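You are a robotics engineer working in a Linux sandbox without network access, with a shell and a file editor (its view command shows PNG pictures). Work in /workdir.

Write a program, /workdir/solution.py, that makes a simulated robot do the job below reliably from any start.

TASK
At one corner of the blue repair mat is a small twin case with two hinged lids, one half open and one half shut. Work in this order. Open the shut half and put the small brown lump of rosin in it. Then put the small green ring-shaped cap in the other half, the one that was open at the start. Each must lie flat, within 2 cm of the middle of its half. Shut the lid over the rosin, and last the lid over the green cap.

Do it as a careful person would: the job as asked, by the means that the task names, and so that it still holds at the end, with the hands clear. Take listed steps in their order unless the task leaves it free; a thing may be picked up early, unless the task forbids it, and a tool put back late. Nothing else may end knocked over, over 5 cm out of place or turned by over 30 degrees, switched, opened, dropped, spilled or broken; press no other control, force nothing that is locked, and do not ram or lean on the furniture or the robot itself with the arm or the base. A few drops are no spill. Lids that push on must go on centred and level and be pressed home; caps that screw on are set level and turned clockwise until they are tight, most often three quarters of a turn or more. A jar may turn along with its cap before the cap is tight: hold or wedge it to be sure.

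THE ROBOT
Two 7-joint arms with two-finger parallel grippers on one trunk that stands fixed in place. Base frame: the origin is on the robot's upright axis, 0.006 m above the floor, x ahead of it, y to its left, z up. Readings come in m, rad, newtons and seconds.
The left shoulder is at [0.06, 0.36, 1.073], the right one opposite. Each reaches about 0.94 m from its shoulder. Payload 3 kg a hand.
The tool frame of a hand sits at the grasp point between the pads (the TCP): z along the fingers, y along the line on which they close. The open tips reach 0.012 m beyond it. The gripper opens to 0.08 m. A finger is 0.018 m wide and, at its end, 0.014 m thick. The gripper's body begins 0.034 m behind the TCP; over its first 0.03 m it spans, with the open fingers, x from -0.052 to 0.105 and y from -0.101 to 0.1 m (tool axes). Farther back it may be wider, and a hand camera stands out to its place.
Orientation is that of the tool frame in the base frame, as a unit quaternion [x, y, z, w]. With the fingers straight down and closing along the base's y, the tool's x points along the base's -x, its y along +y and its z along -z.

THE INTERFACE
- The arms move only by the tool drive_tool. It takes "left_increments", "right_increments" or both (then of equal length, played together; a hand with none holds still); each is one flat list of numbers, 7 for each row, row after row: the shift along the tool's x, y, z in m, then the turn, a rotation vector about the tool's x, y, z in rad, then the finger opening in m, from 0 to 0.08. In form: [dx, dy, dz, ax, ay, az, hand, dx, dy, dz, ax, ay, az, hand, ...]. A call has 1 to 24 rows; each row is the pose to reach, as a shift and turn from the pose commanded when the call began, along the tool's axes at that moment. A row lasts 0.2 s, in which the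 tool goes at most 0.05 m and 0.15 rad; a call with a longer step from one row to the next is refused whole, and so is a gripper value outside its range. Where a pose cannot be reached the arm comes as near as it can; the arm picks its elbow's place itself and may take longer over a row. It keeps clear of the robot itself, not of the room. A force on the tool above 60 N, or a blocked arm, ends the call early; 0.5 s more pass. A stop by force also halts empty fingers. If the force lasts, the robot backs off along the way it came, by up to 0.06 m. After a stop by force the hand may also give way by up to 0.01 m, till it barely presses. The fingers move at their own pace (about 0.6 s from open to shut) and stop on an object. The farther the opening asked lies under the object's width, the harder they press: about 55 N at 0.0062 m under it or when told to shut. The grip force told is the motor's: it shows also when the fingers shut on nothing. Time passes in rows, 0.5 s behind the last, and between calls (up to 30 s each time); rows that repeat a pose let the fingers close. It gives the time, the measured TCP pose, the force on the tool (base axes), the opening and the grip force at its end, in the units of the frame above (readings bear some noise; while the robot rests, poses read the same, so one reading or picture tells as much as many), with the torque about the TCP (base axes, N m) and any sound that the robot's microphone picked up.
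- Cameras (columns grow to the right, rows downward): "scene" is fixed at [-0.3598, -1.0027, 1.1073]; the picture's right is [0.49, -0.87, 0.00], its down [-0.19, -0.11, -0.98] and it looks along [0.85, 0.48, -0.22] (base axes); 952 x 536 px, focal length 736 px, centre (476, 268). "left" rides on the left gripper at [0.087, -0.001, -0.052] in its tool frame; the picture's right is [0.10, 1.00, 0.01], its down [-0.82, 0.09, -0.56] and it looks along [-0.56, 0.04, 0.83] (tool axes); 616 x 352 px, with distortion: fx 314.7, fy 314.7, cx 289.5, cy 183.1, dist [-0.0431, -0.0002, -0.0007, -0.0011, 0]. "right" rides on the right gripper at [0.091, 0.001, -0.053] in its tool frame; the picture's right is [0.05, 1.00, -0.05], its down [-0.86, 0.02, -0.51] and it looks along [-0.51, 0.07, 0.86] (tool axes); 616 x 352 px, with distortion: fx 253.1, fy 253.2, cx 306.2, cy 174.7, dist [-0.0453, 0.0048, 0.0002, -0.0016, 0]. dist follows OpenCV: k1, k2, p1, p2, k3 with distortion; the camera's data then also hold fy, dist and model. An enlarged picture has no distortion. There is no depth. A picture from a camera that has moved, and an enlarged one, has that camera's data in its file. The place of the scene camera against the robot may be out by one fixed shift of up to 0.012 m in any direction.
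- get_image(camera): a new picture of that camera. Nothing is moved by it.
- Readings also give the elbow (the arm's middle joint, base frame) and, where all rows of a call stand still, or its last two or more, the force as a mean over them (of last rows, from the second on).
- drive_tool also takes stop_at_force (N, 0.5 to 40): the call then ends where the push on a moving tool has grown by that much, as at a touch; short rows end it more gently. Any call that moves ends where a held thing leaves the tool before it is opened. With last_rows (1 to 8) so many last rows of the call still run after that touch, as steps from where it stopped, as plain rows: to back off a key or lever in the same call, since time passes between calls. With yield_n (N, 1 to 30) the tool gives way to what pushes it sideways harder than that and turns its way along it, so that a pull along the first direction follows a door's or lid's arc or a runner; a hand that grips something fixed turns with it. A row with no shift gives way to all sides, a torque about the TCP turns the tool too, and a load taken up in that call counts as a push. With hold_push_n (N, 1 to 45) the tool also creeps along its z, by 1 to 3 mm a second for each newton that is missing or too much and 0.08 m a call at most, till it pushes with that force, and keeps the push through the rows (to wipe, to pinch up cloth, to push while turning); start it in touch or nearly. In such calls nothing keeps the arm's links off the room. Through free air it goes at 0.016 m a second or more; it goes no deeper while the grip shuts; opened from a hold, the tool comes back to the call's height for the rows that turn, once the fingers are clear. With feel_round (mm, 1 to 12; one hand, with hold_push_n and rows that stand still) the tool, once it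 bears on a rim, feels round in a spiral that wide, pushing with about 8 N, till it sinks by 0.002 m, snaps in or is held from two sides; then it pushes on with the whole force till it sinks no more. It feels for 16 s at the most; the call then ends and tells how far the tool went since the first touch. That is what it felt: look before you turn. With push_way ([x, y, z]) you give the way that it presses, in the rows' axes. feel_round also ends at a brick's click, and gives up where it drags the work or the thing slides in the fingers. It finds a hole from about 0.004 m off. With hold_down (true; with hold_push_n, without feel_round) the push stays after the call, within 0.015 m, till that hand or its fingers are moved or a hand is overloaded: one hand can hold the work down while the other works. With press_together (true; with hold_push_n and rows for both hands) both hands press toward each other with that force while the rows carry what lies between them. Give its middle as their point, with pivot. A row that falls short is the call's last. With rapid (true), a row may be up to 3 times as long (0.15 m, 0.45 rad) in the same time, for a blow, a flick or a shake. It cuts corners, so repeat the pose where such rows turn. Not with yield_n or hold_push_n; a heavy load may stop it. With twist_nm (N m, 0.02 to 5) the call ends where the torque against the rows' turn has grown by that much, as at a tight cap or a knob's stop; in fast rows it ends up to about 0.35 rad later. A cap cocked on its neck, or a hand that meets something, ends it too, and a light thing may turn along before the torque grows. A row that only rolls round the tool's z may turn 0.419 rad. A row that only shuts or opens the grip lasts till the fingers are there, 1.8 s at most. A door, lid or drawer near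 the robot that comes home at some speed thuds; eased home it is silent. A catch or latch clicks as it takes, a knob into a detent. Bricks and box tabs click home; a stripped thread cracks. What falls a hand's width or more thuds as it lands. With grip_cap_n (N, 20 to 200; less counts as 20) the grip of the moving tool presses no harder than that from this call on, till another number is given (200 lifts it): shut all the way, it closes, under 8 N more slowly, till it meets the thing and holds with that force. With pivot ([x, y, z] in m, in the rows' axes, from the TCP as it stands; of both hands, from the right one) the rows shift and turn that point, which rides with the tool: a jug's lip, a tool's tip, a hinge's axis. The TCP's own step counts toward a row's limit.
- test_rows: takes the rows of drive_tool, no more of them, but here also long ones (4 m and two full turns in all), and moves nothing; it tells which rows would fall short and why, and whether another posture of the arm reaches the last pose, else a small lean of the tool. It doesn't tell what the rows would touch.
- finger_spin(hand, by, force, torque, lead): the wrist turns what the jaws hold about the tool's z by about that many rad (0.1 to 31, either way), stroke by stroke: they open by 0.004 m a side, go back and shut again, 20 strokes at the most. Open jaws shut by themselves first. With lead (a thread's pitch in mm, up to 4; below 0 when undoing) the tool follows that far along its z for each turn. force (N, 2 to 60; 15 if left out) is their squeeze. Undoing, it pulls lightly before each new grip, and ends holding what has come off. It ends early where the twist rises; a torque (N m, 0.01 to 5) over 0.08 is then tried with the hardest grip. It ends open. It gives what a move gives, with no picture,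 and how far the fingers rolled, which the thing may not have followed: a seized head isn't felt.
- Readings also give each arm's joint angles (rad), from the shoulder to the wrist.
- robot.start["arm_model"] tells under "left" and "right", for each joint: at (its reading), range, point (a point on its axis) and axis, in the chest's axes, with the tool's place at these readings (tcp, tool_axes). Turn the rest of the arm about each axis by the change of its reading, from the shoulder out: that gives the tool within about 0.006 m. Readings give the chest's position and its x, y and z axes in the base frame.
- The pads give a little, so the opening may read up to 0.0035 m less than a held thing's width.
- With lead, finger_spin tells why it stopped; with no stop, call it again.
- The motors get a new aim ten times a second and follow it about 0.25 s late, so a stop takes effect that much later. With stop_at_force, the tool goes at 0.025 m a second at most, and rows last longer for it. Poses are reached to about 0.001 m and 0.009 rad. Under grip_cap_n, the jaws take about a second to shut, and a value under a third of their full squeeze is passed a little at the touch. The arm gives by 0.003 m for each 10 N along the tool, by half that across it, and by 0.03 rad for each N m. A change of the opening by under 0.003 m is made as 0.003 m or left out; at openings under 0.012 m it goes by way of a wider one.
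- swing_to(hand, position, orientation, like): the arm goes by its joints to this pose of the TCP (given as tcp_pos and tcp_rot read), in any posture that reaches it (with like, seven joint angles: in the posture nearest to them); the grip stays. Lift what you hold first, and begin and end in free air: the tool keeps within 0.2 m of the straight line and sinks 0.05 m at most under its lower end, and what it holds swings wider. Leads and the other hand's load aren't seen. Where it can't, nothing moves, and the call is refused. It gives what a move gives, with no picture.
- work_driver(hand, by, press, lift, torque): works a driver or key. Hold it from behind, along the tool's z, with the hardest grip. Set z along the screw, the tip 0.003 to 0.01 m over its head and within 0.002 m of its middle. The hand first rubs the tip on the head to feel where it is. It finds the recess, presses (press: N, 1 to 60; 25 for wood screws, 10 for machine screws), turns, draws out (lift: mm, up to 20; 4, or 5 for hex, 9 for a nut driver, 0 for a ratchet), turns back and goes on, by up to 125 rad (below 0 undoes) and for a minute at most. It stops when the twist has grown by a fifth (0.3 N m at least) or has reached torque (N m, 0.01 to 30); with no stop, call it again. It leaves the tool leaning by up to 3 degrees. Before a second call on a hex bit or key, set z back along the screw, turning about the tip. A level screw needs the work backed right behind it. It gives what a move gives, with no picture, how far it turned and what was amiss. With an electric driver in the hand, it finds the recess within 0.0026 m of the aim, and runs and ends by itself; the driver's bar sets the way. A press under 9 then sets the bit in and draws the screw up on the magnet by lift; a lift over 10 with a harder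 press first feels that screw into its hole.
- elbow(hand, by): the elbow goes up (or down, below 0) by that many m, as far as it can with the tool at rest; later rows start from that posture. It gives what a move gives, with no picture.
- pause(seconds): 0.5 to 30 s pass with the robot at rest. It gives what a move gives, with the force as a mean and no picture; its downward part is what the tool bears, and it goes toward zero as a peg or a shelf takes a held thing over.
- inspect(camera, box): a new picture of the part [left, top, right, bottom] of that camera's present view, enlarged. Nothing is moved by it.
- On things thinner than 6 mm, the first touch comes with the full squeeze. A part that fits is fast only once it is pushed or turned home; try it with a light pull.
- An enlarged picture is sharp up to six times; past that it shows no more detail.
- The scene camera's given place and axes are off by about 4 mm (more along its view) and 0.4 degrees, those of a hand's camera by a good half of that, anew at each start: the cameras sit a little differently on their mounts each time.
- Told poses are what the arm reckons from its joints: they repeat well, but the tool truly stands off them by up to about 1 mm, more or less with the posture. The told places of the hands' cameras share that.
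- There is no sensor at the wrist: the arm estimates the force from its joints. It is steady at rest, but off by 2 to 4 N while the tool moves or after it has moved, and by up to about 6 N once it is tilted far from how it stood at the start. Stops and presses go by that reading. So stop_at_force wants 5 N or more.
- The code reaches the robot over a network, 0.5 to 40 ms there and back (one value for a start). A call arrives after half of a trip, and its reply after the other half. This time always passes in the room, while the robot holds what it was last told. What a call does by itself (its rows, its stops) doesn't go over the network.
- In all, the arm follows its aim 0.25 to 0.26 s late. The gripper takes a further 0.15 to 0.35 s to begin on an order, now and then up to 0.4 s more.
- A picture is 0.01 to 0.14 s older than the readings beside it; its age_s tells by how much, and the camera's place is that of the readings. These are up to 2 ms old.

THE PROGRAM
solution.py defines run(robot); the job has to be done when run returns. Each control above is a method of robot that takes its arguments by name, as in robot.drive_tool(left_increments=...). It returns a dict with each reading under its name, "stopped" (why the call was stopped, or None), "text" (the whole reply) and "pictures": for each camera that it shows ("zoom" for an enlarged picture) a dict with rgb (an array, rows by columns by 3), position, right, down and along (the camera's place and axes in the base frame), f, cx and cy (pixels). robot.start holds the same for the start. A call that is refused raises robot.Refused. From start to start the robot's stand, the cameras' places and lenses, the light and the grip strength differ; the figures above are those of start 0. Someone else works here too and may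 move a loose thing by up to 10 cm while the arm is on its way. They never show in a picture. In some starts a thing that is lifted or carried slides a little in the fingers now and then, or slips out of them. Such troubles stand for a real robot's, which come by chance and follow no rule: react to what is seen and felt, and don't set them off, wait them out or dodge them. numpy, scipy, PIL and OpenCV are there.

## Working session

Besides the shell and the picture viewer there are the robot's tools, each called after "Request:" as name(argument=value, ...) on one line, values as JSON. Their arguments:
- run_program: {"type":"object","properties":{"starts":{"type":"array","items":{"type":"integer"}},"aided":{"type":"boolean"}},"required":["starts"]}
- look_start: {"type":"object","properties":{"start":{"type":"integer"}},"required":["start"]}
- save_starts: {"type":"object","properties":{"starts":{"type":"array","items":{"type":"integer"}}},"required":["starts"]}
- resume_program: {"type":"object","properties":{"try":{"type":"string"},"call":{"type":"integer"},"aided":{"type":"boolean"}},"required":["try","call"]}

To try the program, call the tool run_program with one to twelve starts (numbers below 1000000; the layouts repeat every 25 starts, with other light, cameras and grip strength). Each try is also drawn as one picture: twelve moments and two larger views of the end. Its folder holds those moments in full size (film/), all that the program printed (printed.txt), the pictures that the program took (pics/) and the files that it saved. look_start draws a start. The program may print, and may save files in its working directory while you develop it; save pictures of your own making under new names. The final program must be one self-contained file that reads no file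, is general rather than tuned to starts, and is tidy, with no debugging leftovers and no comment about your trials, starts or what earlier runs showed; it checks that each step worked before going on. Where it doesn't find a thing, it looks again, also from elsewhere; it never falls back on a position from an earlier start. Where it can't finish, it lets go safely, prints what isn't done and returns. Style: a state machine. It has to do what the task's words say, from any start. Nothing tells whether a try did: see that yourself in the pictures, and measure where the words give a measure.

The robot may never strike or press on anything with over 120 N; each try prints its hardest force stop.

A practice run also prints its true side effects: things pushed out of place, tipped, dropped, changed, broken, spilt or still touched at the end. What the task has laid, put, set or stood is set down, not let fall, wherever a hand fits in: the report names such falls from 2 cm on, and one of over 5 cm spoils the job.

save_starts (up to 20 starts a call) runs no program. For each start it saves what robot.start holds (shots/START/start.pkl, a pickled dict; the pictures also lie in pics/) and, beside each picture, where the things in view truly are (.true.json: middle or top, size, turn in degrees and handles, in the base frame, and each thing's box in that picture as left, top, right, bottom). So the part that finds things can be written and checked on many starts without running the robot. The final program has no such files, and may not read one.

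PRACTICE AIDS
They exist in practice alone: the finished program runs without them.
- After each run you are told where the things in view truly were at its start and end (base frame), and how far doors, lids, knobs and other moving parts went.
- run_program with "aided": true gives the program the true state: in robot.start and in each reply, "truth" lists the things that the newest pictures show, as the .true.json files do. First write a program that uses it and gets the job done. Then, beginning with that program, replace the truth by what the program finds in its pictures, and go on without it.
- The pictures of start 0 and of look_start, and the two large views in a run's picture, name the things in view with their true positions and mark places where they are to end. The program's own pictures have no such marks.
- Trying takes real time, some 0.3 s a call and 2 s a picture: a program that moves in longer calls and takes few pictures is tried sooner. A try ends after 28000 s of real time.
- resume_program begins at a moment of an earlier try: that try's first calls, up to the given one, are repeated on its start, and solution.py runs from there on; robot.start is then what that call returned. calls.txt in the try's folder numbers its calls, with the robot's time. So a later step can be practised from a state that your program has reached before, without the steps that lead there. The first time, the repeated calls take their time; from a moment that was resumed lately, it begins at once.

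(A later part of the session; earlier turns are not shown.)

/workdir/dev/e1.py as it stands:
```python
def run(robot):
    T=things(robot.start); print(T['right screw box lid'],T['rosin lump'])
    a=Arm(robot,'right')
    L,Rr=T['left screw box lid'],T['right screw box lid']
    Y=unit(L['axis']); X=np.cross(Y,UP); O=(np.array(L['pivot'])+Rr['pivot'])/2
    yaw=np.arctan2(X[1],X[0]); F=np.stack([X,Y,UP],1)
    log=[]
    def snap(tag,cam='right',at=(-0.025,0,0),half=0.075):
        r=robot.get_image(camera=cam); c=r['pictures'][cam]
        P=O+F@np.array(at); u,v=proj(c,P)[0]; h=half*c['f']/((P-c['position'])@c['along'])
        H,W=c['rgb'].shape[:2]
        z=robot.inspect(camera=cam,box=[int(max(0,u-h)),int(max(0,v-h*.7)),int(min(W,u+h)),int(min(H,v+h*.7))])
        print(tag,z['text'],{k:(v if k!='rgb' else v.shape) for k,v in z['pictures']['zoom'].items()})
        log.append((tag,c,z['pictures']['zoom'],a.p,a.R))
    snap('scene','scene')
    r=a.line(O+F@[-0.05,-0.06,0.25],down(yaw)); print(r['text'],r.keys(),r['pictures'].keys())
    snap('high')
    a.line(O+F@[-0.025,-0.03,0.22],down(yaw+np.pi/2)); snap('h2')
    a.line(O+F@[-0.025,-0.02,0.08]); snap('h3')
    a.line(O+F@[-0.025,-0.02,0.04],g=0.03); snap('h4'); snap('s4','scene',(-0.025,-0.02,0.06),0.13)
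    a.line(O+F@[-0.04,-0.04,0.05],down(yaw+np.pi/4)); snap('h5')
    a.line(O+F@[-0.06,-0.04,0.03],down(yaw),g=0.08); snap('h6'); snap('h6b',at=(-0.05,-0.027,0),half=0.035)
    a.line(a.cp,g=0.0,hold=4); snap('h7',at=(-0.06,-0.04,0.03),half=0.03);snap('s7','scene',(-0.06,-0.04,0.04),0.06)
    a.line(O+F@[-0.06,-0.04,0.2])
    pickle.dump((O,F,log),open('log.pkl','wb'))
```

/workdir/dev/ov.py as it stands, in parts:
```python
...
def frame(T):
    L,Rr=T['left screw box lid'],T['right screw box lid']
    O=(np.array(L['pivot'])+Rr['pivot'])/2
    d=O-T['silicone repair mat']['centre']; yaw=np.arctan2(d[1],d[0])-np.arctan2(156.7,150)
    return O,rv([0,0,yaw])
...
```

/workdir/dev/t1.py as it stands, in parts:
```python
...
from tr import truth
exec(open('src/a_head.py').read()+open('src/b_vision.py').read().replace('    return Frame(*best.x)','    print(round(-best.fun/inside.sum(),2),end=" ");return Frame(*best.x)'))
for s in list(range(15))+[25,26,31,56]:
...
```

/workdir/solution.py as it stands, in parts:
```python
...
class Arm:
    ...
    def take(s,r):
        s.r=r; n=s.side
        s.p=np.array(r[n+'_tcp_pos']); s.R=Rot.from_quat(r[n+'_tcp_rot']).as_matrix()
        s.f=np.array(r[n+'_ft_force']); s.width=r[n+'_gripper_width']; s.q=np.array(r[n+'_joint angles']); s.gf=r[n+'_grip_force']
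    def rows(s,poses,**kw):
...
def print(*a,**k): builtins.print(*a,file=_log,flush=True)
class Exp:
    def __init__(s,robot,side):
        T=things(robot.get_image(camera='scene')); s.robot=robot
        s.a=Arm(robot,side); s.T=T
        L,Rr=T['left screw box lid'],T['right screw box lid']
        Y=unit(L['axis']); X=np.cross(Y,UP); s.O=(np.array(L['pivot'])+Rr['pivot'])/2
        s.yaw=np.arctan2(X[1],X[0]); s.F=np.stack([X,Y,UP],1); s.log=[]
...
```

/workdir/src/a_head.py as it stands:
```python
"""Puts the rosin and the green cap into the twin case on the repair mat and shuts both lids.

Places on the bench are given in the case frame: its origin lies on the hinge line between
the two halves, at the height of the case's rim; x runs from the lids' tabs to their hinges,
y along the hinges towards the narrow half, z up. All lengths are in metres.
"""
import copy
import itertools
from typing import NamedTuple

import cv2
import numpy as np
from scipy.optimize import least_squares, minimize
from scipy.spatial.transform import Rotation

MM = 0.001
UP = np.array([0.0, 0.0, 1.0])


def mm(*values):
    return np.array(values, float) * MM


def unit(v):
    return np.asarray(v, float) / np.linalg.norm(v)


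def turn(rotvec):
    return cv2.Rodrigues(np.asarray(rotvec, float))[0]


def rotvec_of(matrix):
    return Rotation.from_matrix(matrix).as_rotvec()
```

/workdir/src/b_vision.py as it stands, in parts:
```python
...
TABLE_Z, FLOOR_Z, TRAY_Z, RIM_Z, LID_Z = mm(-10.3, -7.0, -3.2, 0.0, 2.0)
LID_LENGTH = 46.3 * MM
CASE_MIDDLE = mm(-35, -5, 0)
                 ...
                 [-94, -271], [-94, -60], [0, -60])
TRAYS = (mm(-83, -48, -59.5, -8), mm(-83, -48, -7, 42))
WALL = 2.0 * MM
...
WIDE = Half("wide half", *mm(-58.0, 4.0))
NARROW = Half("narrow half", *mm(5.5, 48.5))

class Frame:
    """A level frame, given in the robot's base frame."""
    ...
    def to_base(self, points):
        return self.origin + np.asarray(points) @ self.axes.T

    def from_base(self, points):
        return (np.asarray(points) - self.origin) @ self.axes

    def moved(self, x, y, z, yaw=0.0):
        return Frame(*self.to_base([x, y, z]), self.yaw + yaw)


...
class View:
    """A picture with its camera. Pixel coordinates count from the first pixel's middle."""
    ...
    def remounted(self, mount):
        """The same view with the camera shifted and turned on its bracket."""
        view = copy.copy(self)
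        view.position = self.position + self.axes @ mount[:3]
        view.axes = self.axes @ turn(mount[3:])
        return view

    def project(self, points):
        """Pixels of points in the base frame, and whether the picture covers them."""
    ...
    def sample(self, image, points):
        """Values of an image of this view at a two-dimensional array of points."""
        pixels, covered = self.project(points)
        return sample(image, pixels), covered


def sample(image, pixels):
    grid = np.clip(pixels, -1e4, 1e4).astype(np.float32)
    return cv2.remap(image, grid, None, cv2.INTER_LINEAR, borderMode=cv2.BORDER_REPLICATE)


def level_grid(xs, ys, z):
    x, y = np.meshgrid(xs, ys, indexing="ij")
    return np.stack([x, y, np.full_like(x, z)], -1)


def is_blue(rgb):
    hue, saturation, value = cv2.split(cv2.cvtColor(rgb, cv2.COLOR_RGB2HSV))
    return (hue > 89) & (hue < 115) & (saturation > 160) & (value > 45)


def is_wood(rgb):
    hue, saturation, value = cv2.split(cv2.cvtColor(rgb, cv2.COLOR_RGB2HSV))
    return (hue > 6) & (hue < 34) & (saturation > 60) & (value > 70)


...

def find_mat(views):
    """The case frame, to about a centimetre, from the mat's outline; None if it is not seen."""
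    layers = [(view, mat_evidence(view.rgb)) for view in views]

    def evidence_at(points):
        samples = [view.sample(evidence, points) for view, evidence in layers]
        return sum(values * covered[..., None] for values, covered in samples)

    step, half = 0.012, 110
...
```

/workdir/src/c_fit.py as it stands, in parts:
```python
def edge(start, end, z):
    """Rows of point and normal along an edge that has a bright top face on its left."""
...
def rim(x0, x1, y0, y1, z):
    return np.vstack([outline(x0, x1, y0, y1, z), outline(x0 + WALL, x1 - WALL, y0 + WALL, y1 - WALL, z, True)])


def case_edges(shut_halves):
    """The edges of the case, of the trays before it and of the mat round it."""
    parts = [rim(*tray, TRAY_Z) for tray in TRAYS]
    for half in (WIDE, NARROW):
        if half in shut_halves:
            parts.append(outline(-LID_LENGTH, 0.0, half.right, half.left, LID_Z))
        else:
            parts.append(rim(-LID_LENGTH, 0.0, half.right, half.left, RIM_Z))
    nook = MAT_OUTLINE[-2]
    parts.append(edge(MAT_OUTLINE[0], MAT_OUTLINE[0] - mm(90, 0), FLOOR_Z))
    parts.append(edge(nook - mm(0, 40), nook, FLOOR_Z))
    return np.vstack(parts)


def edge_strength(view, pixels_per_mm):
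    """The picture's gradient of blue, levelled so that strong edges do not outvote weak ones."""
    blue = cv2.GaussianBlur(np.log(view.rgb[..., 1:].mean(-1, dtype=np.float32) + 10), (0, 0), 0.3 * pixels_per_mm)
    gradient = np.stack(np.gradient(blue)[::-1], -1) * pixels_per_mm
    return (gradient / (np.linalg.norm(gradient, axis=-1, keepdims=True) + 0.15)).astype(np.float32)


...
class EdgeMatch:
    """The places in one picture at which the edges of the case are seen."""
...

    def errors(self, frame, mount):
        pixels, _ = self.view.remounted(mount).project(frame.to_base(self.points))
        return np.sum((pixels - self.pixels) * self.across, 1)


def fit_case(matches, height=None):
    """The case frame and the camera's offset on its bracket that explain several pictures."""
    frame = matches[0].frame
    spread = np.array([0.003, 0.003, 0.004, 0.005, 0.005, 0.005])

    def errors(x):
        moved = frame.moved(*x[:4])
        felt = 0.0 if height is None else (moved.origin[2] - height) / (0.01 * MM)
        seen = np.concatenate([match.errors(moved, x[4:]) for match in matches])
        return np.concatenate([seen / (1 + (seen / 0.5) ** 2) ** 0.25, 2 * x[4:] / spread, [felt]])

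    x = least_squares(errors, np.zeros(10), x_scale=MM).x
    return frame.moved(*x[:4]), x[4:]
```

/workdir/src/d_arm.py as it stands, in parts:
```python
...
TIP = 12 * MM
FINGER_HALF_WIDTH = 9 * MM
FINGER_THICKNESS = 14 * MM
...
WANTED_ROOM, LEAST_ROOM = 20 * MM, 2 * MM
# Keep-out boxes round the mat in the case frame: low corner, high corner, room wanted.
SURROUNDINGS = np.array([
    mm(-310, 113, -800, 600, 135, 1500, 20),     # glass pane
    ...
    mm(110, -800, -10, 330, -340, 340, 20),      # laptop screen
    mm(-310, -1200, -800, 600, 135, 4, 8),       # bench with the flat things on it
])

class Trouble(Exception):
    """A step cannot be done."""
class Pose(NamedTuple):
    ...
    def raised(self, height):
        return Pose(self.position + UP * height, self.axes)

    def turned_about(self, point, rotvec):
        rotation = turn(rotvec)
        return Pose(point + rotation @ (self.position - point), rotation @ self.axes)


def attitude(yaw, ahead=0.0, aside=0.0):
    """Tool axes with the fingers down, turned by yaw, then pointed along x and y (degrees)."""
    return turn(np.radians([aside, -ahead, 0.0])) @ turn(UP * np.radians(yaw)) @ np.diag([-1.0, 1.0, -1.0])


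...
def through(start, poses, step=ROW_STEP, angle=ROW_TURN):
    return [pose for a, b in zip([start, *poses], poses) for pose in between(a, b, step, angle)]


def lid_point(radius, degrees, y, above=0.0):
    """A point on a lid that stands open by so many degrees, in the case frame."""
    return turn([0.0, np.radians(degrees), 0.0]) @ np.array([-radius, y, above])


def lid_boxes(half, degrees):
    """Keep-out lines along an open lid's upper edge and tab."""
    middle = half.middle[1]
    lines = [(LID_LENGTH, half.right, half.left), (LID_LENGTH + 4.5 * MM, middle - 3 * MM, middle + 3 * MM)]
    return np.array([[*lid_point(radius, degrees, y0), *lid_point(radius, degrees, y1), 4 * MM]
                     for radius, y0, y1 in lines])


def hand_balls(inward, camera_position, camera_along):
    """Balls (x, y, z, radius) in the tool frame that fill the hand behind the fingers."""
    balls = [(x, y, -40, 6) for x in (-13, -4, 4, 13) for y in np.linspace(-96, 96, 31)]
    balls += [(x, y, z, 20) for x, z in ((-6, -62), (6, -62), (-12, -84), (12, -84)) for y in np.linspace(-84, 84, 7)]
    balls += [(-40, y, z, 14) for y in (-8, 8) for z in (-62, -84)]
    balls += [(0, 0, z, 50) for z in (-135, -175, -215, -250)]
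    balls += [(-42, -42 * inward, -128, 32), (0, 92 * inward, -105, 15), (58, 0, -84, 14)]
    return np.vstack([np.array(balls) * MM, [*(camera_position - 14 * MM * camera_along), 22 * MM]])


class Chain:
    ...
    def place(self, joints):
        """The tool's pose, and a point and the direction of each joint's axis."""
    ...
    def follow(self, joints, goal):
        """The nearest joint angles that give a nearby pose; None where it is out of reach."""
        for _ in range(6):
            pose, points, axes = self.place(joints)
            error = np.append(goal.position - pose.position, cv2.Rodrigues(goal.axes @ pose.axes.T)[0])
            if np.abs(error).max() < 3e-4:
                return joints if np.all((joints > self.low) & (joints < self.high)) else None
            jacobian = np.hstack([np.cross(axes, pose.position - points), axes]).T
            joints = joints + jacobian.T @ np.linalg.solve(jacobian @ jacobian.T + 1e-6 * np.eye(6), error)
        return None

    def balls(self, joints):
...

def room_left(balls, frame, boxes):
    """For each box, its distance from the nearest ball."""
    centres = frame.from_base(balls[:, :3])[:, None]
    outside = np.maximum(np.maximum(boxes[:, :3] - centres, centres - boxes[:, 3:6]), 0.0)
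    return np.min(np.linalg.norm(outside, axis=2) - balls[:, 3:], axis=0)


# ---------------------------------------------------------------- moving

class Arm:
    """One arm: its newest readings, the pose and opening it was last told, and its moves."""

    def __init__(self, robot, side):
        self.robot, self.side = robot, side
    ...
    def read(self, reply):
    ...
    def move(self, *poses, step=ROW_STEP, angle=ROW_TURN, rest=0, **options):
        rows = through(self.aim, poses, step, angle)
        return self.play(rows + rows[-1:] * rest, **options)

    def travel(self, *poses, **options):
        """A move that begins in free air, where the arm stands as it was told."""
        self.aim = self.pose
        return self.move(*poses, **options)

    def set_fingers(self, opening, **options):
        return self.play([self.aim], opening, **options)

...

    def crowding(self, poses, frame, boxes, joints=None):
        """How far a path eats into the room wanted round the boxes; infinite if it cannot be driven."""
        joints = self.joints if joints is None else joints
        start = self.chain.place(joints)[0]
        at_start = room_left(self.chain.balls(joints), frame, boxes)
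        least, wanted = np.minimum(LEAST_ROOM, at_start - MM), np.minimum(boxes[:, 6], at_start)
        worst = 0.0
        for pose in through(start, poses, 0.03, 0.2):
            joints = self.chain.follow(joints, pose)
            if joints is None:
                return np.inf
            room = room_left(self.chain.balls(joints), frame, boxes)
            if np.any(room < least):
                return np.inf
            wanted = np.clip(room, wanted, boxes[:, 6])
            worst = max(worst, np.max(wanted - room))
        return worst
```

```bash
cd /workdir; python3 - <<'E'
import re
def sub(f,a,b):
    s=open(f).read(); assert a in s,(f,a); open(f,'w').write(s.replace(a,b))
f='src/b_vision.py'
sub(f,'TRAYS = (mm(-83, -48, -59.5, -8), mm(-83, -48, -7, 42))','TRAYS = (mm(-83.2, -47.8, -60.0, -8.3), mm(-83.2, -47.8, -7.4, 40.5))\nBOX_FRONT, BOX_BACK = mm(-47.0, -1.5)')
sub(f,'mm(5.5, 48.5)','mm(5.3, 47.4)')
f='src/c_fit.py'
sub(f,'rim(-LID_LENGTH, 0.0, half','rim(BOX_FRONT, BOX_BACK, half')
sub(f,'''    blue = cv2.GaussianBlur(np.log(view.rgb[..., 1:].mean(-1, dtype=np.float32) + 10), (0, 0), 0.3 * pixels_per_mm)
''','''    blue = np.maximum(view.rgb @ np.array([-0.5, 0.5, 0.5], np.float32), 0)
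    blue = cv2.GaussianBlur(np.log(blue + 25), (0, 0), 0.3 * pixels_per_mm)
''')
sub(f,'+ 0.15)).astype','+ 0.13)).astype')
f='src/d_arm.py'
sub(f,'SURROUNDINGS = np','TALL_THINGS = np')
sub(f,'''    mm(-310, -1200, -800, 600, 135, 4, 8),       # bench with the flat things on it
])''','''])
BENCH = mm(-310, -1200, -800, 600, 135, 4, 8)''')
sub(f,'''fill the hand behind the fingers."""''','''fill the hand; the last two are the fingers."""''')
sub(f,'''    return np.vstack([np.array(balls) * MM, [*(camera_position - 14 * MM * camera_along), 22 * MM]])''','''    balls += [(*(camera_position / MM - 14 * camera_along), 22), (0, -30, -12, 28), (0, 30, -12, 28)]
    return np.array(balls) * MM''')
sub(f,'''def room_left(balls, frame, boxes):
    """For each box, its distance from the nearest ball."""
    centres = frame.from_base(balls[:, :3])[:, None]
    outside = np.maximum(np.maximum(boxes[:, :3] - centres, centres - boxes[:, 3:6]), 0.0)
    return np.min(np.linalg.norm(outside, axis=2) - balls[:, 3:], axis=0)
''','''def room_left(balls, frame, boxes):
    """For each box, its distance from the arm. The fingers count for the tall things only."""
    centres = frame.from_base(balls[:, :3])[:, None]
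    outside = np.maximum(np.maximum(boxes[:, :3] - centres, centres - boxes[:, 3:6]), 0.0)
    room = np.linalg.norm(outside, axis=2) - balls[:, 3:]
    room[-2:, len(TALL_THINGS):] = np.inf
    return room.min(axis=0)


def gap_between(balls, others):
    distance = np.linalg.norm(balls[:, None, :3] - others[:, :3], axis=2)
    return np.min(distance - balls[:, 3:] - others[:, 3])
''')
s=open(f).read(); i=s.index('    def crowding')
s=s[:i]+'''    def rehearse(self, poses, frame, lids=(), joints=None):
        """How far a path eats into the room wanted round things, and the joints at its end.

        The first is infinite where the path is out of reach or would touch something.
        """
        joints = self.joints if joints is None else joints
        boxes = np.vstack([TALL_THINGS, BENCH, *lids])
        at_start = room_left(self.chain.balls(joints), frame, boxes)
        least, wanted = np.minimum(LEAST_ROOM, at_start - MM), np.minimum(boxes[:, 6], at_start)
        worst = 0.0
        for pose in through(self.chain.place(joints)[0], poses, 0.03, 0.2):
            joints = self.chain.follow(joints, pose)
            if joints is None:
                return np.inf, None
            room = room_left(self.chain.balls(joints), frame, boxes)
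            if np.any(room < least):
                return np.inf, None
            wanted = np.clip(room, wanted, boxes[:, 6])
            worst = max(worst, np.max(wanted - room))
        return worst, joints

'''
s=s.replace('''        for _ in range(6):
            pose, points''','''        low, high = np.minimum(self.low, joints - 0.02), np.maximum(self.high, joints + 0.02)
        for _ in range(6):
            pose, points''').replace('(joints > self.low) & (joints < self.high)','(joints > low) & (joints < high)')
i=s.index('def lid_point'); j=s.index('def lid_boxes'); lp=s[i:j]; s=s[:i]+s[j:]
open(f,'w').write(s)
open('src/c_fit.py','a').write('\n'+lp+'''def lid_angle(view, frame, half):
    """How many degrees a lid stands open, by its outline; None where it is not made out."""
    scale = view.focal[0] / ((frame.to_base(half.middle) - view.position) @ view.axes[:, 2])
    image = cv2.GaussianBlur(np.log(view.rgb.astype(np.float32) + 30), (0, 0), 0.4 * MM * scale)
    radii = np.linspace(14 * MM, LID_LENGTH - 4 * MM, 12)
    ys = [y for y in np.linspace(half.right + 4 * MM, half.left - 4 * MM, 20) if abs(y - half.middle[1]) > 7 * MM]
    tab = np.linspace(-0.9, 0.9, 7)
    border = [(-r, y, 0, out) for r in radii for y, out in ((half.right, -1), (half.left, 1))]
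    border += [(-LID_LENGTH, y, -1, 0) for y in ys]
    border += [(MM - LID_LENGTH - TAB_RADIUS * c, half.middle[1] + TAB_RADIUS * s, -c, s)
               for c, s in zip(np.cos(tab), np.sin(tab))]
    border = np.array(border)
    angles = np.arange(0.0, 112.0, 0.5)
    hinged = np.array([turn([0.0, np.radians(angle), 0.0]).T for angle in angles])
    contrast = []
    for face in (0.0, LID_Z):
        points = np.column_stack([border[:, :2], np.full(len(border), face)])
        along = np.column_stack([-border[:, 3], border[:, 2], np.zeros(len(border))]) * MM
        pixels, covered = view.project(frame.to_base(points @ hinged))
        across = (view.project(frame.to_base((points + along) @ hinged))[0] - pixels)[..., ::-1] * [1, -1]
        across *= 0.5 * MM * scale / (np.linalg.norm(across, axis=-1, keepdims=True) + 1e-9)
        step = np.linalg.norm(sample(image, pixels + across) - sample(image, pixels - across), axis=-1)
        contrast.append(covered * step / (step + 0.12))
    face = level_grid(-radii, np.linspace(half.right + 4 * MM, half.left - 4 * MM, 24), LID_Z / 2)
    colours, _ = view.sample(image, frame.to_base(face.reshape(-1, 3) @ hinged))
    uneven = np.linalg.norm(colours - np.median(colours, axis=1, keepdims=True), axis=-1)
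    score = np.mean(contrast, axis=(0, 2)) - np.mean(np.minimum(uneven, 0.5), axis=1)
    return angles[score.argmax()] if score.max() > 0.2 else None


class Item(NamedTuple):
    """A thing to put away: its range of hue (0 to 180), its rough size and its half."""
    name: str
    hues: tuple
    length: float
    width: float
    height: float
    half: Half


ROSIN = Item("rosin", (2, 30), *mm(17.3, 13.0, 6.2), WIDE)
CAP = Item("green cap", (35, 84), *mm(15.0, 15.0, 4.0), NARROW)


class Sighting(NamedTuple):
    """Where an item lies in the case frame, with the points of other things near it."""
    centre: np.ndarray
    heading: float
    misfit: float
    clutter: np.ndarray


def find_item(view, frame, item, low, high):
    """The blob between two corners on the bench that is most like the item, or None."""
    step = 0.5 * MM
    grid = level_grid(np.arange(low[0], high[0], step), np.arange(low[1], high[1], step), FLOOR_Z + item.height / 2)
    rgb, covered = view.sample(view.rgb, frame.to_base(grid))
    rgb = cv2.GaussianBlur(rgb, (0, 0), 1.0)
    hue, saturation, value = cv2.split(cv2.cvtColor(rgb, cv2.COLOR_RGB2HSV))
    blue = is_blue(rgb)
    tinted = covered & (hue >= item.hues[0]) & (hue <= item.hues[1]) & (saturation > 45) & (value > 20)
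    disc = cv2.getStructuringElement(cv2.MORPH_ELLIPSE, (7, 7))
    tinted = cv2.morphologyEx(tinted.astype(np.uint8), cv2.MORPH_OPEN, np.ones((3, 3), np.uint8))
    tinted = cv2.morphologyEx(tinted, cv2.MORPH_CLOSE, disc)
    sightings = []
    for contour in cv2.findContours(tinted, cv2.RETR_EXTERNAL, cv2.CHAIN_APPROX_SIMPLE)[0]:
        hull = cv2.convexHull(contour)
        if not 0.25 < cv2.contourArea(hull) * step ** 2 / (item.length * item.width) < 2.2:
            continue
        blob = cv2.fillConvexPoly(np.zeros_like(tinted), hull, 1)
        points = grid[blob > 0]
        centre = points.mean(0)
        ray = centre - frame.from_base(view.position)
        smear = ray[:2] / ray[2] * item.height
        variances, directions = np.linalg.eigh(np.cov(points[:, :2].T) - smear_variance(item, smear))
        width, length = 3.9 * np.sqrt(np.maximum(variances, 1e-8))
        near = cv2.dilate(blob, disc, iterations=2) > 0
        ring = (cv2.dilate(blob, disc, iterations=4) > 0) & ~near
        misfit = abs(np.log(length / item.length)) + abs(np.log(width / item.width)) + 0.6 * (1 - blue[ring].mean())
        clutter = grid[covered & ~blue & ~is_wood(rgb) & ~near][::4]
        clutter = clutter[np.linalg.norm(clutter - centre, axis=1) < 0.045]
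        sightings.append(Sighting(centre, np.degrees(np.arctan2(directions[1, 1], directions[0, 1])), misfit, clutter))
    best = min(sightings, key=lambda sighting: sighting.misfit, default=None)
    return best if best and best.misfit < 0.7 else None


def smear_variance(item, smear):
    """The spread that the item's side adds to its outline when it is seen at a slant."""
    size = np.linalg.norm(smear) + 1e-9
    return np.outer(smear, smear) * (1 / 12 + 0.125 * item.width / size)

''')
sub('src/b_vision.py','LID_LENGTH = 46.3 * MM','LID_LENGTH, TAB_RADIUS = mm(46.3, 5.7)')
E
cat > src/e_job.py <<'E'

# ---------------------------------------------------------------- the job

LEANS = [(ahead, aside) for ahead in range(0, 29, 4) for aside in range(0, 33, 4) if np.hypot(ahead, aside) < 37]
TRAVEL_Z = 64 * MM
CARRY_Z = 11 * MM
GENTLE_GRIP, FULL_GRIP = 20, 200
TOUCH_FORCE, PRESS_LIMIT = 6, 52


def tip_extent(axes, opening, direction):
    """How far the two fingertips' end faces reach from their middle along a direction."""
    along = np.abs(np.asarray(direction, float) @ axes)
    return FINGER_HALF_WIDTH * along[0] + (opening / 2 + FINGER_THICKNESS) * along[1]


def box_corners(low, high):
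    return np.array(list(itertools.product(*zip(low, high))))


class Job:
    """The state machine. Each state does one step, checks it and returns the next state."""

    def __init__(self, robot):
        self.robot = robot
        self.arms = [Arm(robot, "right"), Arm(robot, "left")]
        self.arm = None
        self.frame = None
        self.mount = np.zeros(6)
        self.matches = []
        self.angles = {WIDE: 0.0, NARROW: 100.0}
        self.item, self.half = ROSIN, WIDE
        self.sighting = None
        self.held_width = None
        self.visits = collections.Counter()
        self.to_do = ["open the shut half", "put the rosin in", "put the green cap in",
                      "shut the wide half", "shut the narrow half"]

    def run(self):
        state = self.find_bench
        try:
            while state:
                state = state()
        except (Trouble, self.robot.Refused) as trouble:
            print("Stopped:", trouble)
            self.give_up()
        print("Not done: " + "; ".join(self.to_do) if self.to_do else "Done.")

    def attempt(self, what, limit):
        """Counts the tries at one step from 0 and gives up at the limit."""
        self.visits[what] += 1
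        if self.visits[what] > limit:
            raise Trouble("could not " + what)
        return self.visits[what] - 1

    def tick_off(self, step):
        if step in self.to_do:
            self.to_do.remove(step)

    # -- poses and paths

    def tips_at(self, point, axes, opening=0.0):
        """The pose that centres the fingertips over a point, with their lowest edge at its height."""
        middle = np.asarray(point) + UP * tip_extent(axes, opening, UP)
        return Pose(self.frame.to_base(middle - TIP * axes[:, 2]), self.frame.axes @ axes)

    def tips(self):
        """The point that the fingertips are centred over, at the height of their lowest edge."""
        position, axes = self.arm.pose
        return self.frame.from_base(position + TIP * axes[:, 2]) - UP * tip_extent(axes, self.arm.width, UP)

    def at_height(self, pose, height):
        """The pose raised, where need be, so that the open fingertips are at least that high."""
        lowest = self.frame.from_base(pose.position + TIP * pose.axes[:, 2])[2] - tip_extent(pose.axes, 0.08, UP)
        return pose.raised(max(0.0, height - lowest))

    def over_to(self, pose):
        """A path to a pose that passes above the open lids."""
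        return [self.at_height(self.arm.pose, TRAVEL_Z), self.at_height(pose, TRAVEL_Z), pose]

    def choose(self, options, what):
        """The best of the options (cost, path, ...) that can be driven, without its cost."""
        lids = [lid_boxes(half, angle) for half, angle in self.angles.items() if angle > 30]
        best_cost, best = np.inf, None
        for cost, *option in sorted(options, key=lambda option: option[0]):
            if cost >= best_cost:
                break
            cost += 0.5 * self.arm.rehearse(option[0], self.frame, lids)[0] / MM
            if cost < best_cost:
                best_cost, best = cost, option
        if best is None:
            raise Trouble("no clear way to " + what)
        return best

    def drive(self, path, **options):
        """Drives a path through free air and checks that the hand arrived."""
        stopped = self.arm.travel(*path, **options)
        if stopped or np.linalg.norm(self.arm.pose.position - path[-1].position) > 8 * MM:
            raise Trouble(f"the hand did not get where it should ({stopped})")

    def lower(self, depth, **options):
        """Goes down slowly till the hand bears on something. Returns why it stopped, or None."""
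        return self.arm.move(self.arm.aim.raised(-depth), step=1.2 * MM, stop_at_force=TOUCH_FORCE, **options)

    # -- looking

    def look(self, low, high):
        return self.arm.look(self.frame.to_base(box_corners(low, high))).remounted(self.mount)

    def go_to_view(self, point, yaw):
        options = [(0.4 * np.hypot(*lean), self.over_to(self.tips_at(point, attitude(yaw, *lean), 0.08)))
                   for lean in LEANS]
        self.drive(self.choose(options, "a place to look from")[0], opening=0.08, rest=1)

    def match_case(self, doubt, mount):
        view = self.arm.look(self.frame.to_base(box_corners(mm(-90, -64, 0), mm(4, 60, 0))))
        shut = [half for half, angle in self.angles.items() if angle < 30]
        return EdgeMatch(view.remounted(mount), self.frame, case_edges(shut), doubt)

    def look_at_case(self):
        """Looks at the case from the side, follows a shift of the mat and measures both lids."""
        for point, yaw in ((mm(-35, -5, 70), 80), (mm(-45, -20, 90), 50), (mm(-30, -30, 70), 100)):
            self.go_to_view(point, yaw)
            match = self.match_case(12 * MM, self.mount)
            if match.share > 0.35:
                self.frame = match.at_height(self.frame.origin[2])
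                if self.measure_lids(WIDE, NARROW):
                    return
        raise Trouble("the case and its lids are not made out")

    def measure_lids(self, *halves):
        view = self.look([-55 * MM, halves[0].right - 4 * MM, 0], [20 * MM, halves[-1].left + 4 * MM, 45 * MM])
        angles = {half: lid_angle(view, self.frame, half) for half in halves}
        self.angles.update({half: angle for half, angle in angles.items() if angle is not None})
        return None not in angles.values()

    def look_near(self, centre, reach):
        low, high = centre - [reach, reach, 0], centre + [reach, reach, 0]
        return find_item(self.look(low, high), self.frame, self.item, low, high)

    # -- states: getting ready

    def find_bench(self):
        tries = self.attempt("find the blue mat", 4)
        pictures = self.robot.start["pictures"]
        if tries:
            for arm in self.arms:
                arm.travel(arm.pose.raised(0.04).turned_about(arm.pose.position, UP * 0.25 * tries * (-1) ** tries))
            pictures = {name: self.robot.get_image(camera=name)["pictures"][name] for name in pictures}
        self.frame = find_mat([View(picture) for picture in pictures.values()])
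        return self.choose_arm if self.frame else self.find_bench

    def choose_arm(self):
        """Takes the arm that reaches the far half best and moves the other one out of its way."""
        station = self.tips_at(mm(-110, -90, 110), attitude(30))
        gate = self.tips_at(mm(-330, -120, 280), attitude(15))
        plans = []
        for arm in self.arms:
            level = Pose(np.append(station.position[:2], arm.pose.position[2]), station.axes)
            for path in ([station], [level, station], [gate, station]):
                crowding, joints = arm.rehearse(path, self.frame)
                if joints is not None:
                    far = [lean + arm.rehearse([self.tips_at(mm(-45, 10, 30), attitude(90, lean / 2, lean))],
                                               self.frame, joints=joints)[0] / MM for lean in range(0, 33, 8)]
                    plans.append((crowding / MM + len(path) + min(far), arm, path, joints))
        cost, arm, path, joints = min(plans, key=lambda plan: plan[0], default=(np.inf,) * 4)
        if cost == np.inf:
            raise Trouble("neither arm reaches the case")
        postures = [arm.rehearse([self.tips_at(point, attitude(60))], self.frame, joints=joints)[1]
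                    for point in mm([-250, -70, 100], [-250, -190, 100], [-80, -190, 100], [-60, -20, 100])]
        busy = np.vstack([arm.chain.balls(q) for q in [arm.joints, joints, *postures] if q is not None])
        self.park(next(other for other in self.arms if other is not arm), busy)
        self.arm = arm
        self.drive(path)
        return self.survey_case

    def park(self, idle, busy):
        plans = []
        for back, out, up in itertools.product((0, 0.04, 0.12), (0, 0.1, 0.2, 0.3), (0, 0.1)):
            behind = Pose(idle.pose.position + [-back, 0, up], idle.pose.axes)
            path = [behind, Pose(behind.position + [0, -out * idle.chain.inward, 0], behind.axes)]
            crowding, joints = idle.rehearse(path, self.frame)
            if joints is not None:
                gap = min(gap_between(idle.chain.balls(joints), busy), 0.08)
                plans.append((2 * crowding - gap + 0.05 * (back + out + up), path))
        if plans:
            idle.travel(*min(plans, key=lambda plan: plan[0])[1])

    def survey_case(self):
        """Measures the case from three sides, which also tells how the camera sits on the hand."""
        tries = self.attempt("make out the case", 3)
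        self.matches = []
        for point, yaw in ((mm(-45, -35, 110), 45), (mm(-40, -15, 70), 105), (mm(-45, -35, 70), 0)):
            self.go_to_view(point + UP * 0.02 * tries, yaw)
            match = self.match_case(0.024 + 0.01 * tries, np.zeros(6))
            if match.share > 0.4:
                self.matches.append(match)
                self.frame = match.frame
        if len(self.matches) < 2:
            views = [self.arm.look(), View(self.robot.get_image(camera="scene")["pictures"]["scene"])]
            self.frame = find_mat(views) or self.frame
            return self.survey_case
        self.frame, self.mount = fit_case(self.matches)
        return self.pry_catch

    # -- states: opening

    def pry_catch(self):
        """Frees the lid from its catch, which is stronger than the mat is heavy.

        The hand leans, so that one pad takes the lid's edge and the other the wall of the box
        below the opposite edge. Leaning on lifts the one and holds the other down.
        """
        self.attempt("free the lid from its catch", 5)
        arm, span = self.arm, WIDE.left - WIDE.right
        opening = span + 6 * MM
        point = np.array([-40 * MM, WIDE.middle[1], 7 * MM])
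        options = [(ahead, self.over_to(self.tips_at(point, attitude(0, ahead, 3.5), opening)))
                   for ahead in range(0, 25, 2)]
        path, = self.choose(options, "the shut lid")
        self.drive(path, opening=opening)
        arm.travel(path[-1].raised(-5 * MM))
        if not self.lower(14 * MM):
            return self.survey_case
        position, axes = arm.pose
        rim_height = (position + TIP * axes[:, 2] + opening / 2 * axes[:, 1])[2] - 6 * MM * abs(axes[2, 0])
        self.frame, self.mount = fit_case(self.matches, rim_height)
        arm.move(arm.aim.raised(-MM), opening=span - 9 * MM, grip_cap_n=FULL_GRIP, rest=4)
        gripped = arm.aim
        fulcrum = self.frame.to_base([point[0], WIDE.right, -3 * MM])
        for degrees in range(1, 14):
            lean = self.frame.axes[:, 0] * np.radians(degrees)
            stopped = arm.move(gripped.turned_about(fulcrum, lean).raised(-0.6 * MM * degrees))
            if stopped or rotvec_of(arm.pose.axes @ axes.T) @ self.frame.axes[:, 0] > np.radians(3.5):
                break
        arm.aim = arm.pose
        arm.set_fingers(opening + 4 * MM)
        arm.travel(arm.pose.raised(20 * MM))
        return self.check_opening

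    def check_opening(self):
        self.look_at_case()
        angle = self.angles[WIDE]
        if angle < 2.5:
            return self.pry_catch
        if angle < 48:
            return self.lift_lid
        if angle < 97:
            return self.push_lid_open
        self.tick_off("open the shut half")
        return self.search_item

    def lift_lid(self):
        """Pinches the free lid by its two front corners and swings it half way up."""
        self.attempt("lift the lid", 4)
        arm, span, start = self.arm, WIDE.left - WIDE.right, self.angles[WIDE]
        arc = [lid_point(LID_LENGTH - 5 * MM, angle, WIDE.middle[1], LID_Z / 2) for angle in np.linspace(start, 66, 12)]
        offset = np.array([-6 * MM, 0, max(1.5 * MM - arc[0][2], -5 * MM)])
        options = []
        for ahead in range(0, 29, 2):
            poses = [self.tips_at(point + offset, attitude(0, ahead)) for point in arc]
            poses = [pose.raised(-FINGER_HALF_WIDTH * np.sin(np.radians(ahead))) for pose in poses]
            options.append((ahead, self.over_to(poses[0].raised(10 * MM)) + poses))
        path, = self.choose(options, "swing the lid")
        self.drive(path[:3], opening=span + 10 * MM)
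        arm.travel(path[3], step=2 * MM, stop_at_force=TOUCH_FORCE)
        arm.set_fingers(span - 5 * MM, grip_cap_n=GENTLE_GRIP)
        if abs(arm.width - span) < 3 * MM:
            arm.move(*path[4:], stop_at_force=15)
        arm.set_fingers(span + 10 * MM)
        return self.check_opening

    def push_lid_open(self):
        self.attempt("push the lid open", 4)
        y, start = WIDE.middle[1] - 10 * MM, self.angles[WIDE]
        before = lid_point(LID_LENGTH + 5 * MM, min(start, 90), y)[0] - 4 * MM
        options = []
        for yaw, lean in itertools.product((90, 0), LEANS):
            axes = attitude(yaw, *lean)
            reach, rise = tip_extent(axes, 0.0, [1, 0, 0]), 2 * tip_extent(axes, 0.0, UP)
            end = lid_point(32 * MM, 106, y) - [reach, 0, rise / 2]
            first = self.tips_at([before - reach, y, end[2]], axes)
            options.append((0.4 * np.hypot(*lean), self.over_to(first) + [self.tips_at(end, axes)]))
        path, = self.choose(options, "push the lid open")
        self.drive(path[:3], opening=0.0)
        self.arm.travel(path[3], step=3 * MM, stop_at_force=8)
        self.arm.travel(Pose(self.arm.pose.position - 8 * MM * self.frame.axes[:, 0], path[3].axes))
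        return self.check_opening

    # -- states: putting an item away

    def search_item(self):
        tries = self.attempt("find the " + self.item.name, 12)
        views = ((mm(-170, -60, 110), 90), (mm(-80, -60, 110), 90), (mm(-170, -130, 170), 45))
        self.go_to_view(*views[tries % len(views)])
        view = self.arm.look().remounted(self.mount)
        self.sighting = find_item(view, self.frame, self.item, mm(-300, -260), mm(60, 70))
        return self.pick_item if self.sighting else self.search_item

    def grasp_options(self):
        item, seen = self.item, self.sighting
        grasps = [(yaw, item.width, 0.0) for yaw in range(-30, 151, 15)]
        if item.length > item.width:
            grasps = [((seen.heading + quarter + 40) % 180 - 40, width, cost)
                      for quarter, width, cost in ((0, item.width, 0.0), (90, item.length, 6.0))]
        for (yaw, width, cost), spare in itertools.product(grasps, mm(14, 7)):
            opening = width + spare
            x, y, _ = np.abs((seen.clutter - seen.centre) @ attitude(yaw)).T
            under = np.sum((x < FINGER_HALF_WIDTH + 2 * MM) & (y < opening / 2 + FINGER_THICKNESS + 2 * MM))
            cost += 0.02 * abs(yaw - 90) + 0.5 * under - 0.3 * spare / MM
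            for lean in LEANS:
                axes = attitude(yaw, *lean)
                pose = self.tips_at([*seen.centre[:2], FLOOR_Z], axes, opening)
                yield cost + 3 * tip_extent(axes, opening, UP) / MM, pose, opening

    def pick_item(self):
        self.attempt("pick up the " + self.item.name, 8)
        arm, hover = self.arm, 16 * MM
        options = [(cost, self.over_to(pose.raised(hover))) for cost, pose, _ in self.grasp_options()]
        self.drive(self.choose(options, "the " + self.item.name)[0], opening=0.05, rest=1)
        expected, self.sighting = self.sighting, self.look_near(self.sighting.centre, 0.04)
        if self.sighting is None:
            return self.search_item
        if np.linalg.norm(self.sighting.centre - expected.centre) > 6 * MM:
            return self.pick_item
        options = [(cost, [pose.raised(hover), pose.raised(9 * MM), pose], opening)
                   for cost, pose, opening in self.grasp_options()]
        path, opening = self.choose(options, "the " + self.item.name)
        self.drive(path[:1], opening=opening, rest=2)
        arm.travel(path[1])
        self.lower(16 * MM)
        arm.move(arm.aim.raised(0.8 * MM))
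        arm.set_fingers(0.0, grip_cap_n=GENTLE_GRIP)
        if not 0.7 * self.item.width < arm.width < 1.25 * self.item.length:
            arm.set_fingers(opening)
            return self.search_item
        self.held_width = arm.width
        return self.carry_item

    def holding(self):
        return self.arm.width > 0.5 * self.item.height

    def carry_item(self):
        """Carries the item low, past the other things, and sets it down in its half."""
        arm, half, width = self.arm, self.item.half, self.held_width
        fits = half.left - half.right - 2 * WALL > width + 2 * FINGER_THICKNESS + 6 * MM
        yaws, ground = ((0,), FLOOR_Z) if fits else (range(75, 136, 15), RIM_Z)
        lifted = arm.pose.raised(CARRY_Z - self.tips()[2])
        options = []
        for yaw, lean, short in itertools.product(yaws, LEANS, (0, 1)):
            axes = attitude(yaw, *lean)
            x, y, _ = half.middle - mm(3, 0, 0) - short * mm(4, 2 if fits else 6, 0)
            beside = self.tips_at([-70 * MM, min(self.tips()[1], WIDE.right - 25 * MM), CARRY_Z], axes, width)
            level = self.tips_at([x - 3 * MM, WIDE.right - 20 * MM, CARRY_Z], axes, width)
            above, down = (self.tips_at([x, y, z], axes, width) for z in (CARRY_Z, ground))
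            cost = tip_extent(axes, width, UP) / MM + 0.1 * np.hypot(*lean) + 1.5 * short
            options.append((cost, [lifted, beside, level, above, down]))
        path, = self.choose(options, "the " + half.name)
        stopped = arm.travel(path[0], step=0.01) or arm.move(*path[1:4], step=0.025)
        if not stopped and self.holding():
            arm.travel(path[3].raised(-4 * MM))
            self.lower(CARRY_Z - ground + 3 * MM)
            arm.move(arm.aim.raised(0.8 * MM))
            arm.set_fingers(arm.width + 6 * MM)
            arm.travel(arm.pose.raised(15 * MM), step=5 * MM)
        self.held_width = None
        return self.check_item

    def check_item(self):
        self.look_at_case()
        half = self.item.half
        self.sighting = self.look_near(half.middle, 0.035)
        if self.sighting is None:
            return self.search_item
        if np.linalg.norm((self.sighting.centre - half.middle)[:2]) > 17 * MM:
            return self.pick_item
        self.tick_off(f"put the {self.item.name} in")
        if self.item is ROSIN:
            self.item = CAP
            return self.search_item
        return self.shut_lid

    # -- states: shutting

    def behind_lid(self):
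        """The x at which a fingertip passes behind the lid that is to be shut."""
        return max(0.0, lid_point(LID_LENGTH + 5 * MM, self.angles[self.half], 0.0, LID_Z)[0]) + 4 * MM

    def shut_lid(self):
        """Sweeps the lid down with shut fingers and presses it into its catch."""
        half, arm = self.half, self.arm
        self.attempt("shut the " + half.name, 5)
        options = []
        for yaw, lean, short in itertools.product((90, 105), LEANS, mm(0, 10)):
            axes, y = attitude(yaw, *lean), half.middle[1] - short
            reach = tip_extent(axes, 0.0, [1, 0, 0])
            start = self.behind_lid() + 18 * MM * np.tan(np.radians(lean[0]))
            sweep = [(start, 30 * MM), *mm([-22, 30], [-39, 17], [-45, 9])]
            if self.angles[half] < 25:
                sweep = sweep[-1:]
            poses = [self.tips_at([x + reach, y, z], axes) for x, z in sweep]
            cost = 0.4 * np.hypot(*lean) + 0.2 * short / MM + 0.05 * yaw
            options.append((cost, self.over_to(poses[0]) + poses[1:]))
        try:
            path, = self.choose([option for option in options if option[0] < 14], "the lid")
        except Trouble:
            return self.draw_lid_nearer
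        self.drive(path[:2], opening=0.0, grip_cap_n=GENTLE_GRIP)
        arm.travel(*path[2:], step=5 * MM, stop_at_force=12)
        self.lower(14 * MM)
        shut = self.press_home()
        arm.move(path[-1].raised(10 * MM), step=0.01)
        self.look_at_case()
        if not shut or self.angles[half] > 3:
            return self.shut_lid
        self.tick_off("shut the " + half.name)
        if half is WIDE:
            self.half = NARROW
            return self.shut_lid
        return self.withdraw

    def press_home(self):
        """Presses harder step by step, easing off sideways, till the lid lies on the rim."""
        arm = self.arm
        for _ in range(20):
            if arm.clicked or self.tips()[2] < LID_Z + 0.3 * MM:
                return True
            if np.linalg.norm(arm.force) > PRESS_LIMIT:
                break
            ease = np.append(arm.force[:2] * 0.1 * MM, -2.5 * MM)
            if arm.move(Pose(arm.aim.position + ease, arm.aim.axes), step=1.5 * MM):
                break
        return arm.clicked

    def draw_lid_nearer(self):
        """Where shut fingers do not reach behind the lid, the far finger of the open hand does."""
        self.attempt("reach the lid of the " + self.half.name, 2)
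        options = []
        for yaw, lean in itertools.product((90, 105, 120, 135), LEANS):
            axes = attitude(yaw, *lean)
            pad = TIP * axes[:, 2] - 0.04 * axes[:, 1]
            x = self.behind_lid() + FINGER_HALF_WIDTH * abs(axes[0, 0]) + 12 * MM * np.tan(np.radians(lean[0]))
            poses = [Pose(self.frame.to_base([at, self.half.right + 10 * MM, 35 * MM] - pad), self.frame.axes @ axes)
                     for at in (x, -12 * MM)]
            if 2 * tip_extent(axes, 0.08, UP) < 28 * MM:
                options.append((0.4 * np.hypot(*lean), self.over_to(poses[0]) + poses[1:]))
        path, = self.choose(options, "the back of the lid")
        self.drive(path[:2], opening=0.08)
        self.arm.travel(*path[2:], step=5 * MM, stop_at_force=12)
        self.look_at_case()
        return self.shut_lid

    # -- states: ending

    def withdraw(self):
        self.go_to_view(mm(-130, -110, 170), 60)

    def give_up(self):
        """Sets down what is held, where the hand is, and moves clear."""
        if self.arm is None:
            return
        try:
            if self.held_width is not None and self.holding():
                self.arm.aim = self.arm.pose
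                self.lower(self.tips()[2] - TABLE_Z + 4 * MM)
            self.arm.set_fingers(self.arm.width + 8 * MM)
            self.withdraw()
        except (Trouble, self.robot.Refused) as trouble:
            print("The hand stays where it is:", trouble)


def run(robot):
    Job(robot).run()
E
sed -i 's/^import copy/import collections\nimport copy/' src/a_head.py
cat > dev/hook.py <<'E'


# ======== development wrapper (never part of the final program)
import pickle, time, traceback, inspect as _insp
np.set_printoptions(precision=1, suppress=True, linewidth=200)
_f = open('out.txt', 'w'); _S = {'T': {}, 'rec': [], 'job': None, 't': 0}
def _log(*a): print(*a, file=_f, flush=True)
def _true():
    T = _S['T']
    try:
        O = (np.array(T['left screw box lid']['pivot']) + T['right screw box lid']['pivot']) / 2
        d = O - T['silicone repair mat']['centre']
        return Frame(*O, np.arctan2(d[1], d[0]) - np.arctan2(156.7, 150))
    except KeyError: return None
def _take(r):
    for t in r.get('truth') or []: _S['T'][t['name']] = t
class _Robot:
    def __init__(s, r): s._r = r; s.start = r.start; s.Refused = r.Refused; _take(r.start)
    def __getattr__(s, n):
        def call(**k):
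            r = getattr(s._r, n)(**k); _take(r); _S['t'] = r.get('t', _S['t']); _S['r'] = r
            return r
        return call
def _wrap(owner, name, after=None, before=None):
    g = owner[name] if isinstance(owner, dict) else getattr(owner, name)
    def w(*a, **k):
        if before: before(*a, **k)
        r = g(*a, **k)
        if after: after(r, *a, **k)
        return r
    w.__name__ = name
    if isinstance(owner, dict): owner[name] = w
    else: setattr(owner, name, w)
def _play(r, arm, poses, opening=None, **k):
    j = _S['job']
    if j.arm is not arm: return _log('  idle', arm.side, arm.pose.position * 1000, r)
    A = j.frame.axes.T @ arm.pose.axes
    heard = [l for l in _S['r']['text'].split('\n') if l.startswith('heard')]
    _log('  t%.1f n%d tips' % (_S['t'], len(poses)), j.tips() * 1000, 'att', np.degrees([np.arctan2(-A[1, 0], -A[0, 0]), np.arcsin(A[0, 2]), np.arcsin(A[1, 2])]), 'w%.1f g%.0f' % (arm.width * 1000, _S['r'][arm.side + '_grip_force']), 'F', arm.force @ j.frame.axes, 'M', arm.torque @ j.frame.axes, 'q4 %.2f' % arm.joints[3], (r or '')[11:75].replace(' hand)', ')').replace('the force on the tool changed by as much', 'touch'), *heard)
_wrap(Arm, 'play', _play)
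def _ferr(f):
    t = _true()
    return '' if t is None else (t.from_base(f.origin) * 1000, round(float(np.degrees(np.angle(np.exp(1j * (f.yaw - t.yaw))))), 1))
_wrap(globals(), 'find_mat', lambda r, v: _log('  mat', r and _ferr(r)))
_wrap(globals(), 'fit_case', lambda r, m, h=None: (_log('  fit', _ferr(r[0]), 'mount', r[1] * 1000, 'res', np.array([np.median(abs(x.errors(*r))) for x in m])), _S['rec'].append(('fit', r[0].__dict__, r[1], h))))
_wrap(Job, 'match_case', lambda r, j, d, m: (_log('  match %.2f' % r.share, _ferr(r.frame)), _S['rec'].append(('match', r.view.__dict__, r.frame.__dict__, m, [a for a in j.angles.values()], dict(_S['T'])))))
def _lid(r, v, f, h):
    t = _S['T'].get(('right' if h is WIDE else 'left') + ' screw box lid', {}).get('now')
    _log('  lid', h.name, r, 'true', t); _S['rec'].append(('lid', v.__dict__, f.__dict__, h.name, t, r))
_wrap(globals(), 'lid_angle', _lid)
def _item(r, v, f, it, lo, hi, *a, **k):
    t = _S['T'].get('rosin lump' if it is ROSIN else 'green tube cap')
    _log('  item', it.name, r and (r.centre * 1000, round(float(r.heading)), round(float(r.misfit), 2)), 'true', t and (f.from_base(t['centre']) * 1000, round(t['yaw'] - float(np.degrees(f.yaw))), t['tilt']))
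    _S['rec'].append(('item', v.__dict__, f.__dict__, it.name, lo, hi, t, r and tuple(r[:3])))
_wrap(globals(), 'find_item', _item)
for _n, _g in list(vars(Job).items()):
    if callable(_g) and len(_insp.signature(_g).parameters) == 1 and _n not in ('tips', 'holding', 'behind_lid', 'grasp_options', 'run', 'look_at_case'):
        _wrap(Job, _n, before=lambda j, n=_n: _log('STATE', n, 't', _S['t']))
def run(robot):
    j = _S['job'] = Job(_Robot(robot))
    try: j.run()
    except Exception: _log(traceback.format_exc()); print('CRASH')
    _log('END', j.to_do, dict(j.visits))
    pickle.dump(_S['rec'], open('rec.pkl', 'wb'))
E
cat > mk.sh <<'E'
#!/bin/bash
cd /workdir; cat src/*.py "$@" > solution.py; python3 -m py_compile solution.py
E
chmod +x mk.sh
python3 - <<'E'
f='/workdir/src/c_fit.py'
s=open(f).read()
s=s.replace('''    def errors(self, frame, mount):
''','''    def at_height(self, height):
        """The case frame that fits this picture, given the height of the rim."""
        rise = height - self.frame.origin[2]
        fit = least_squares(lambda s: self.errors(self.frame.moved(s[0], s[1], rise, s[2]), np.zeros(6)),
                            np.zeros(3), loss="soft_l1", f_scale=0.5, x_scale=MM)
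        return self.frame.moved(fit.x[0], fit.x[1], rise, fit.x[2])

    def errors(self, frame, mount):
''')
open(f,'w').write(s)
E
./mk.sh dev/hook.py
```

```text
(no output)
```

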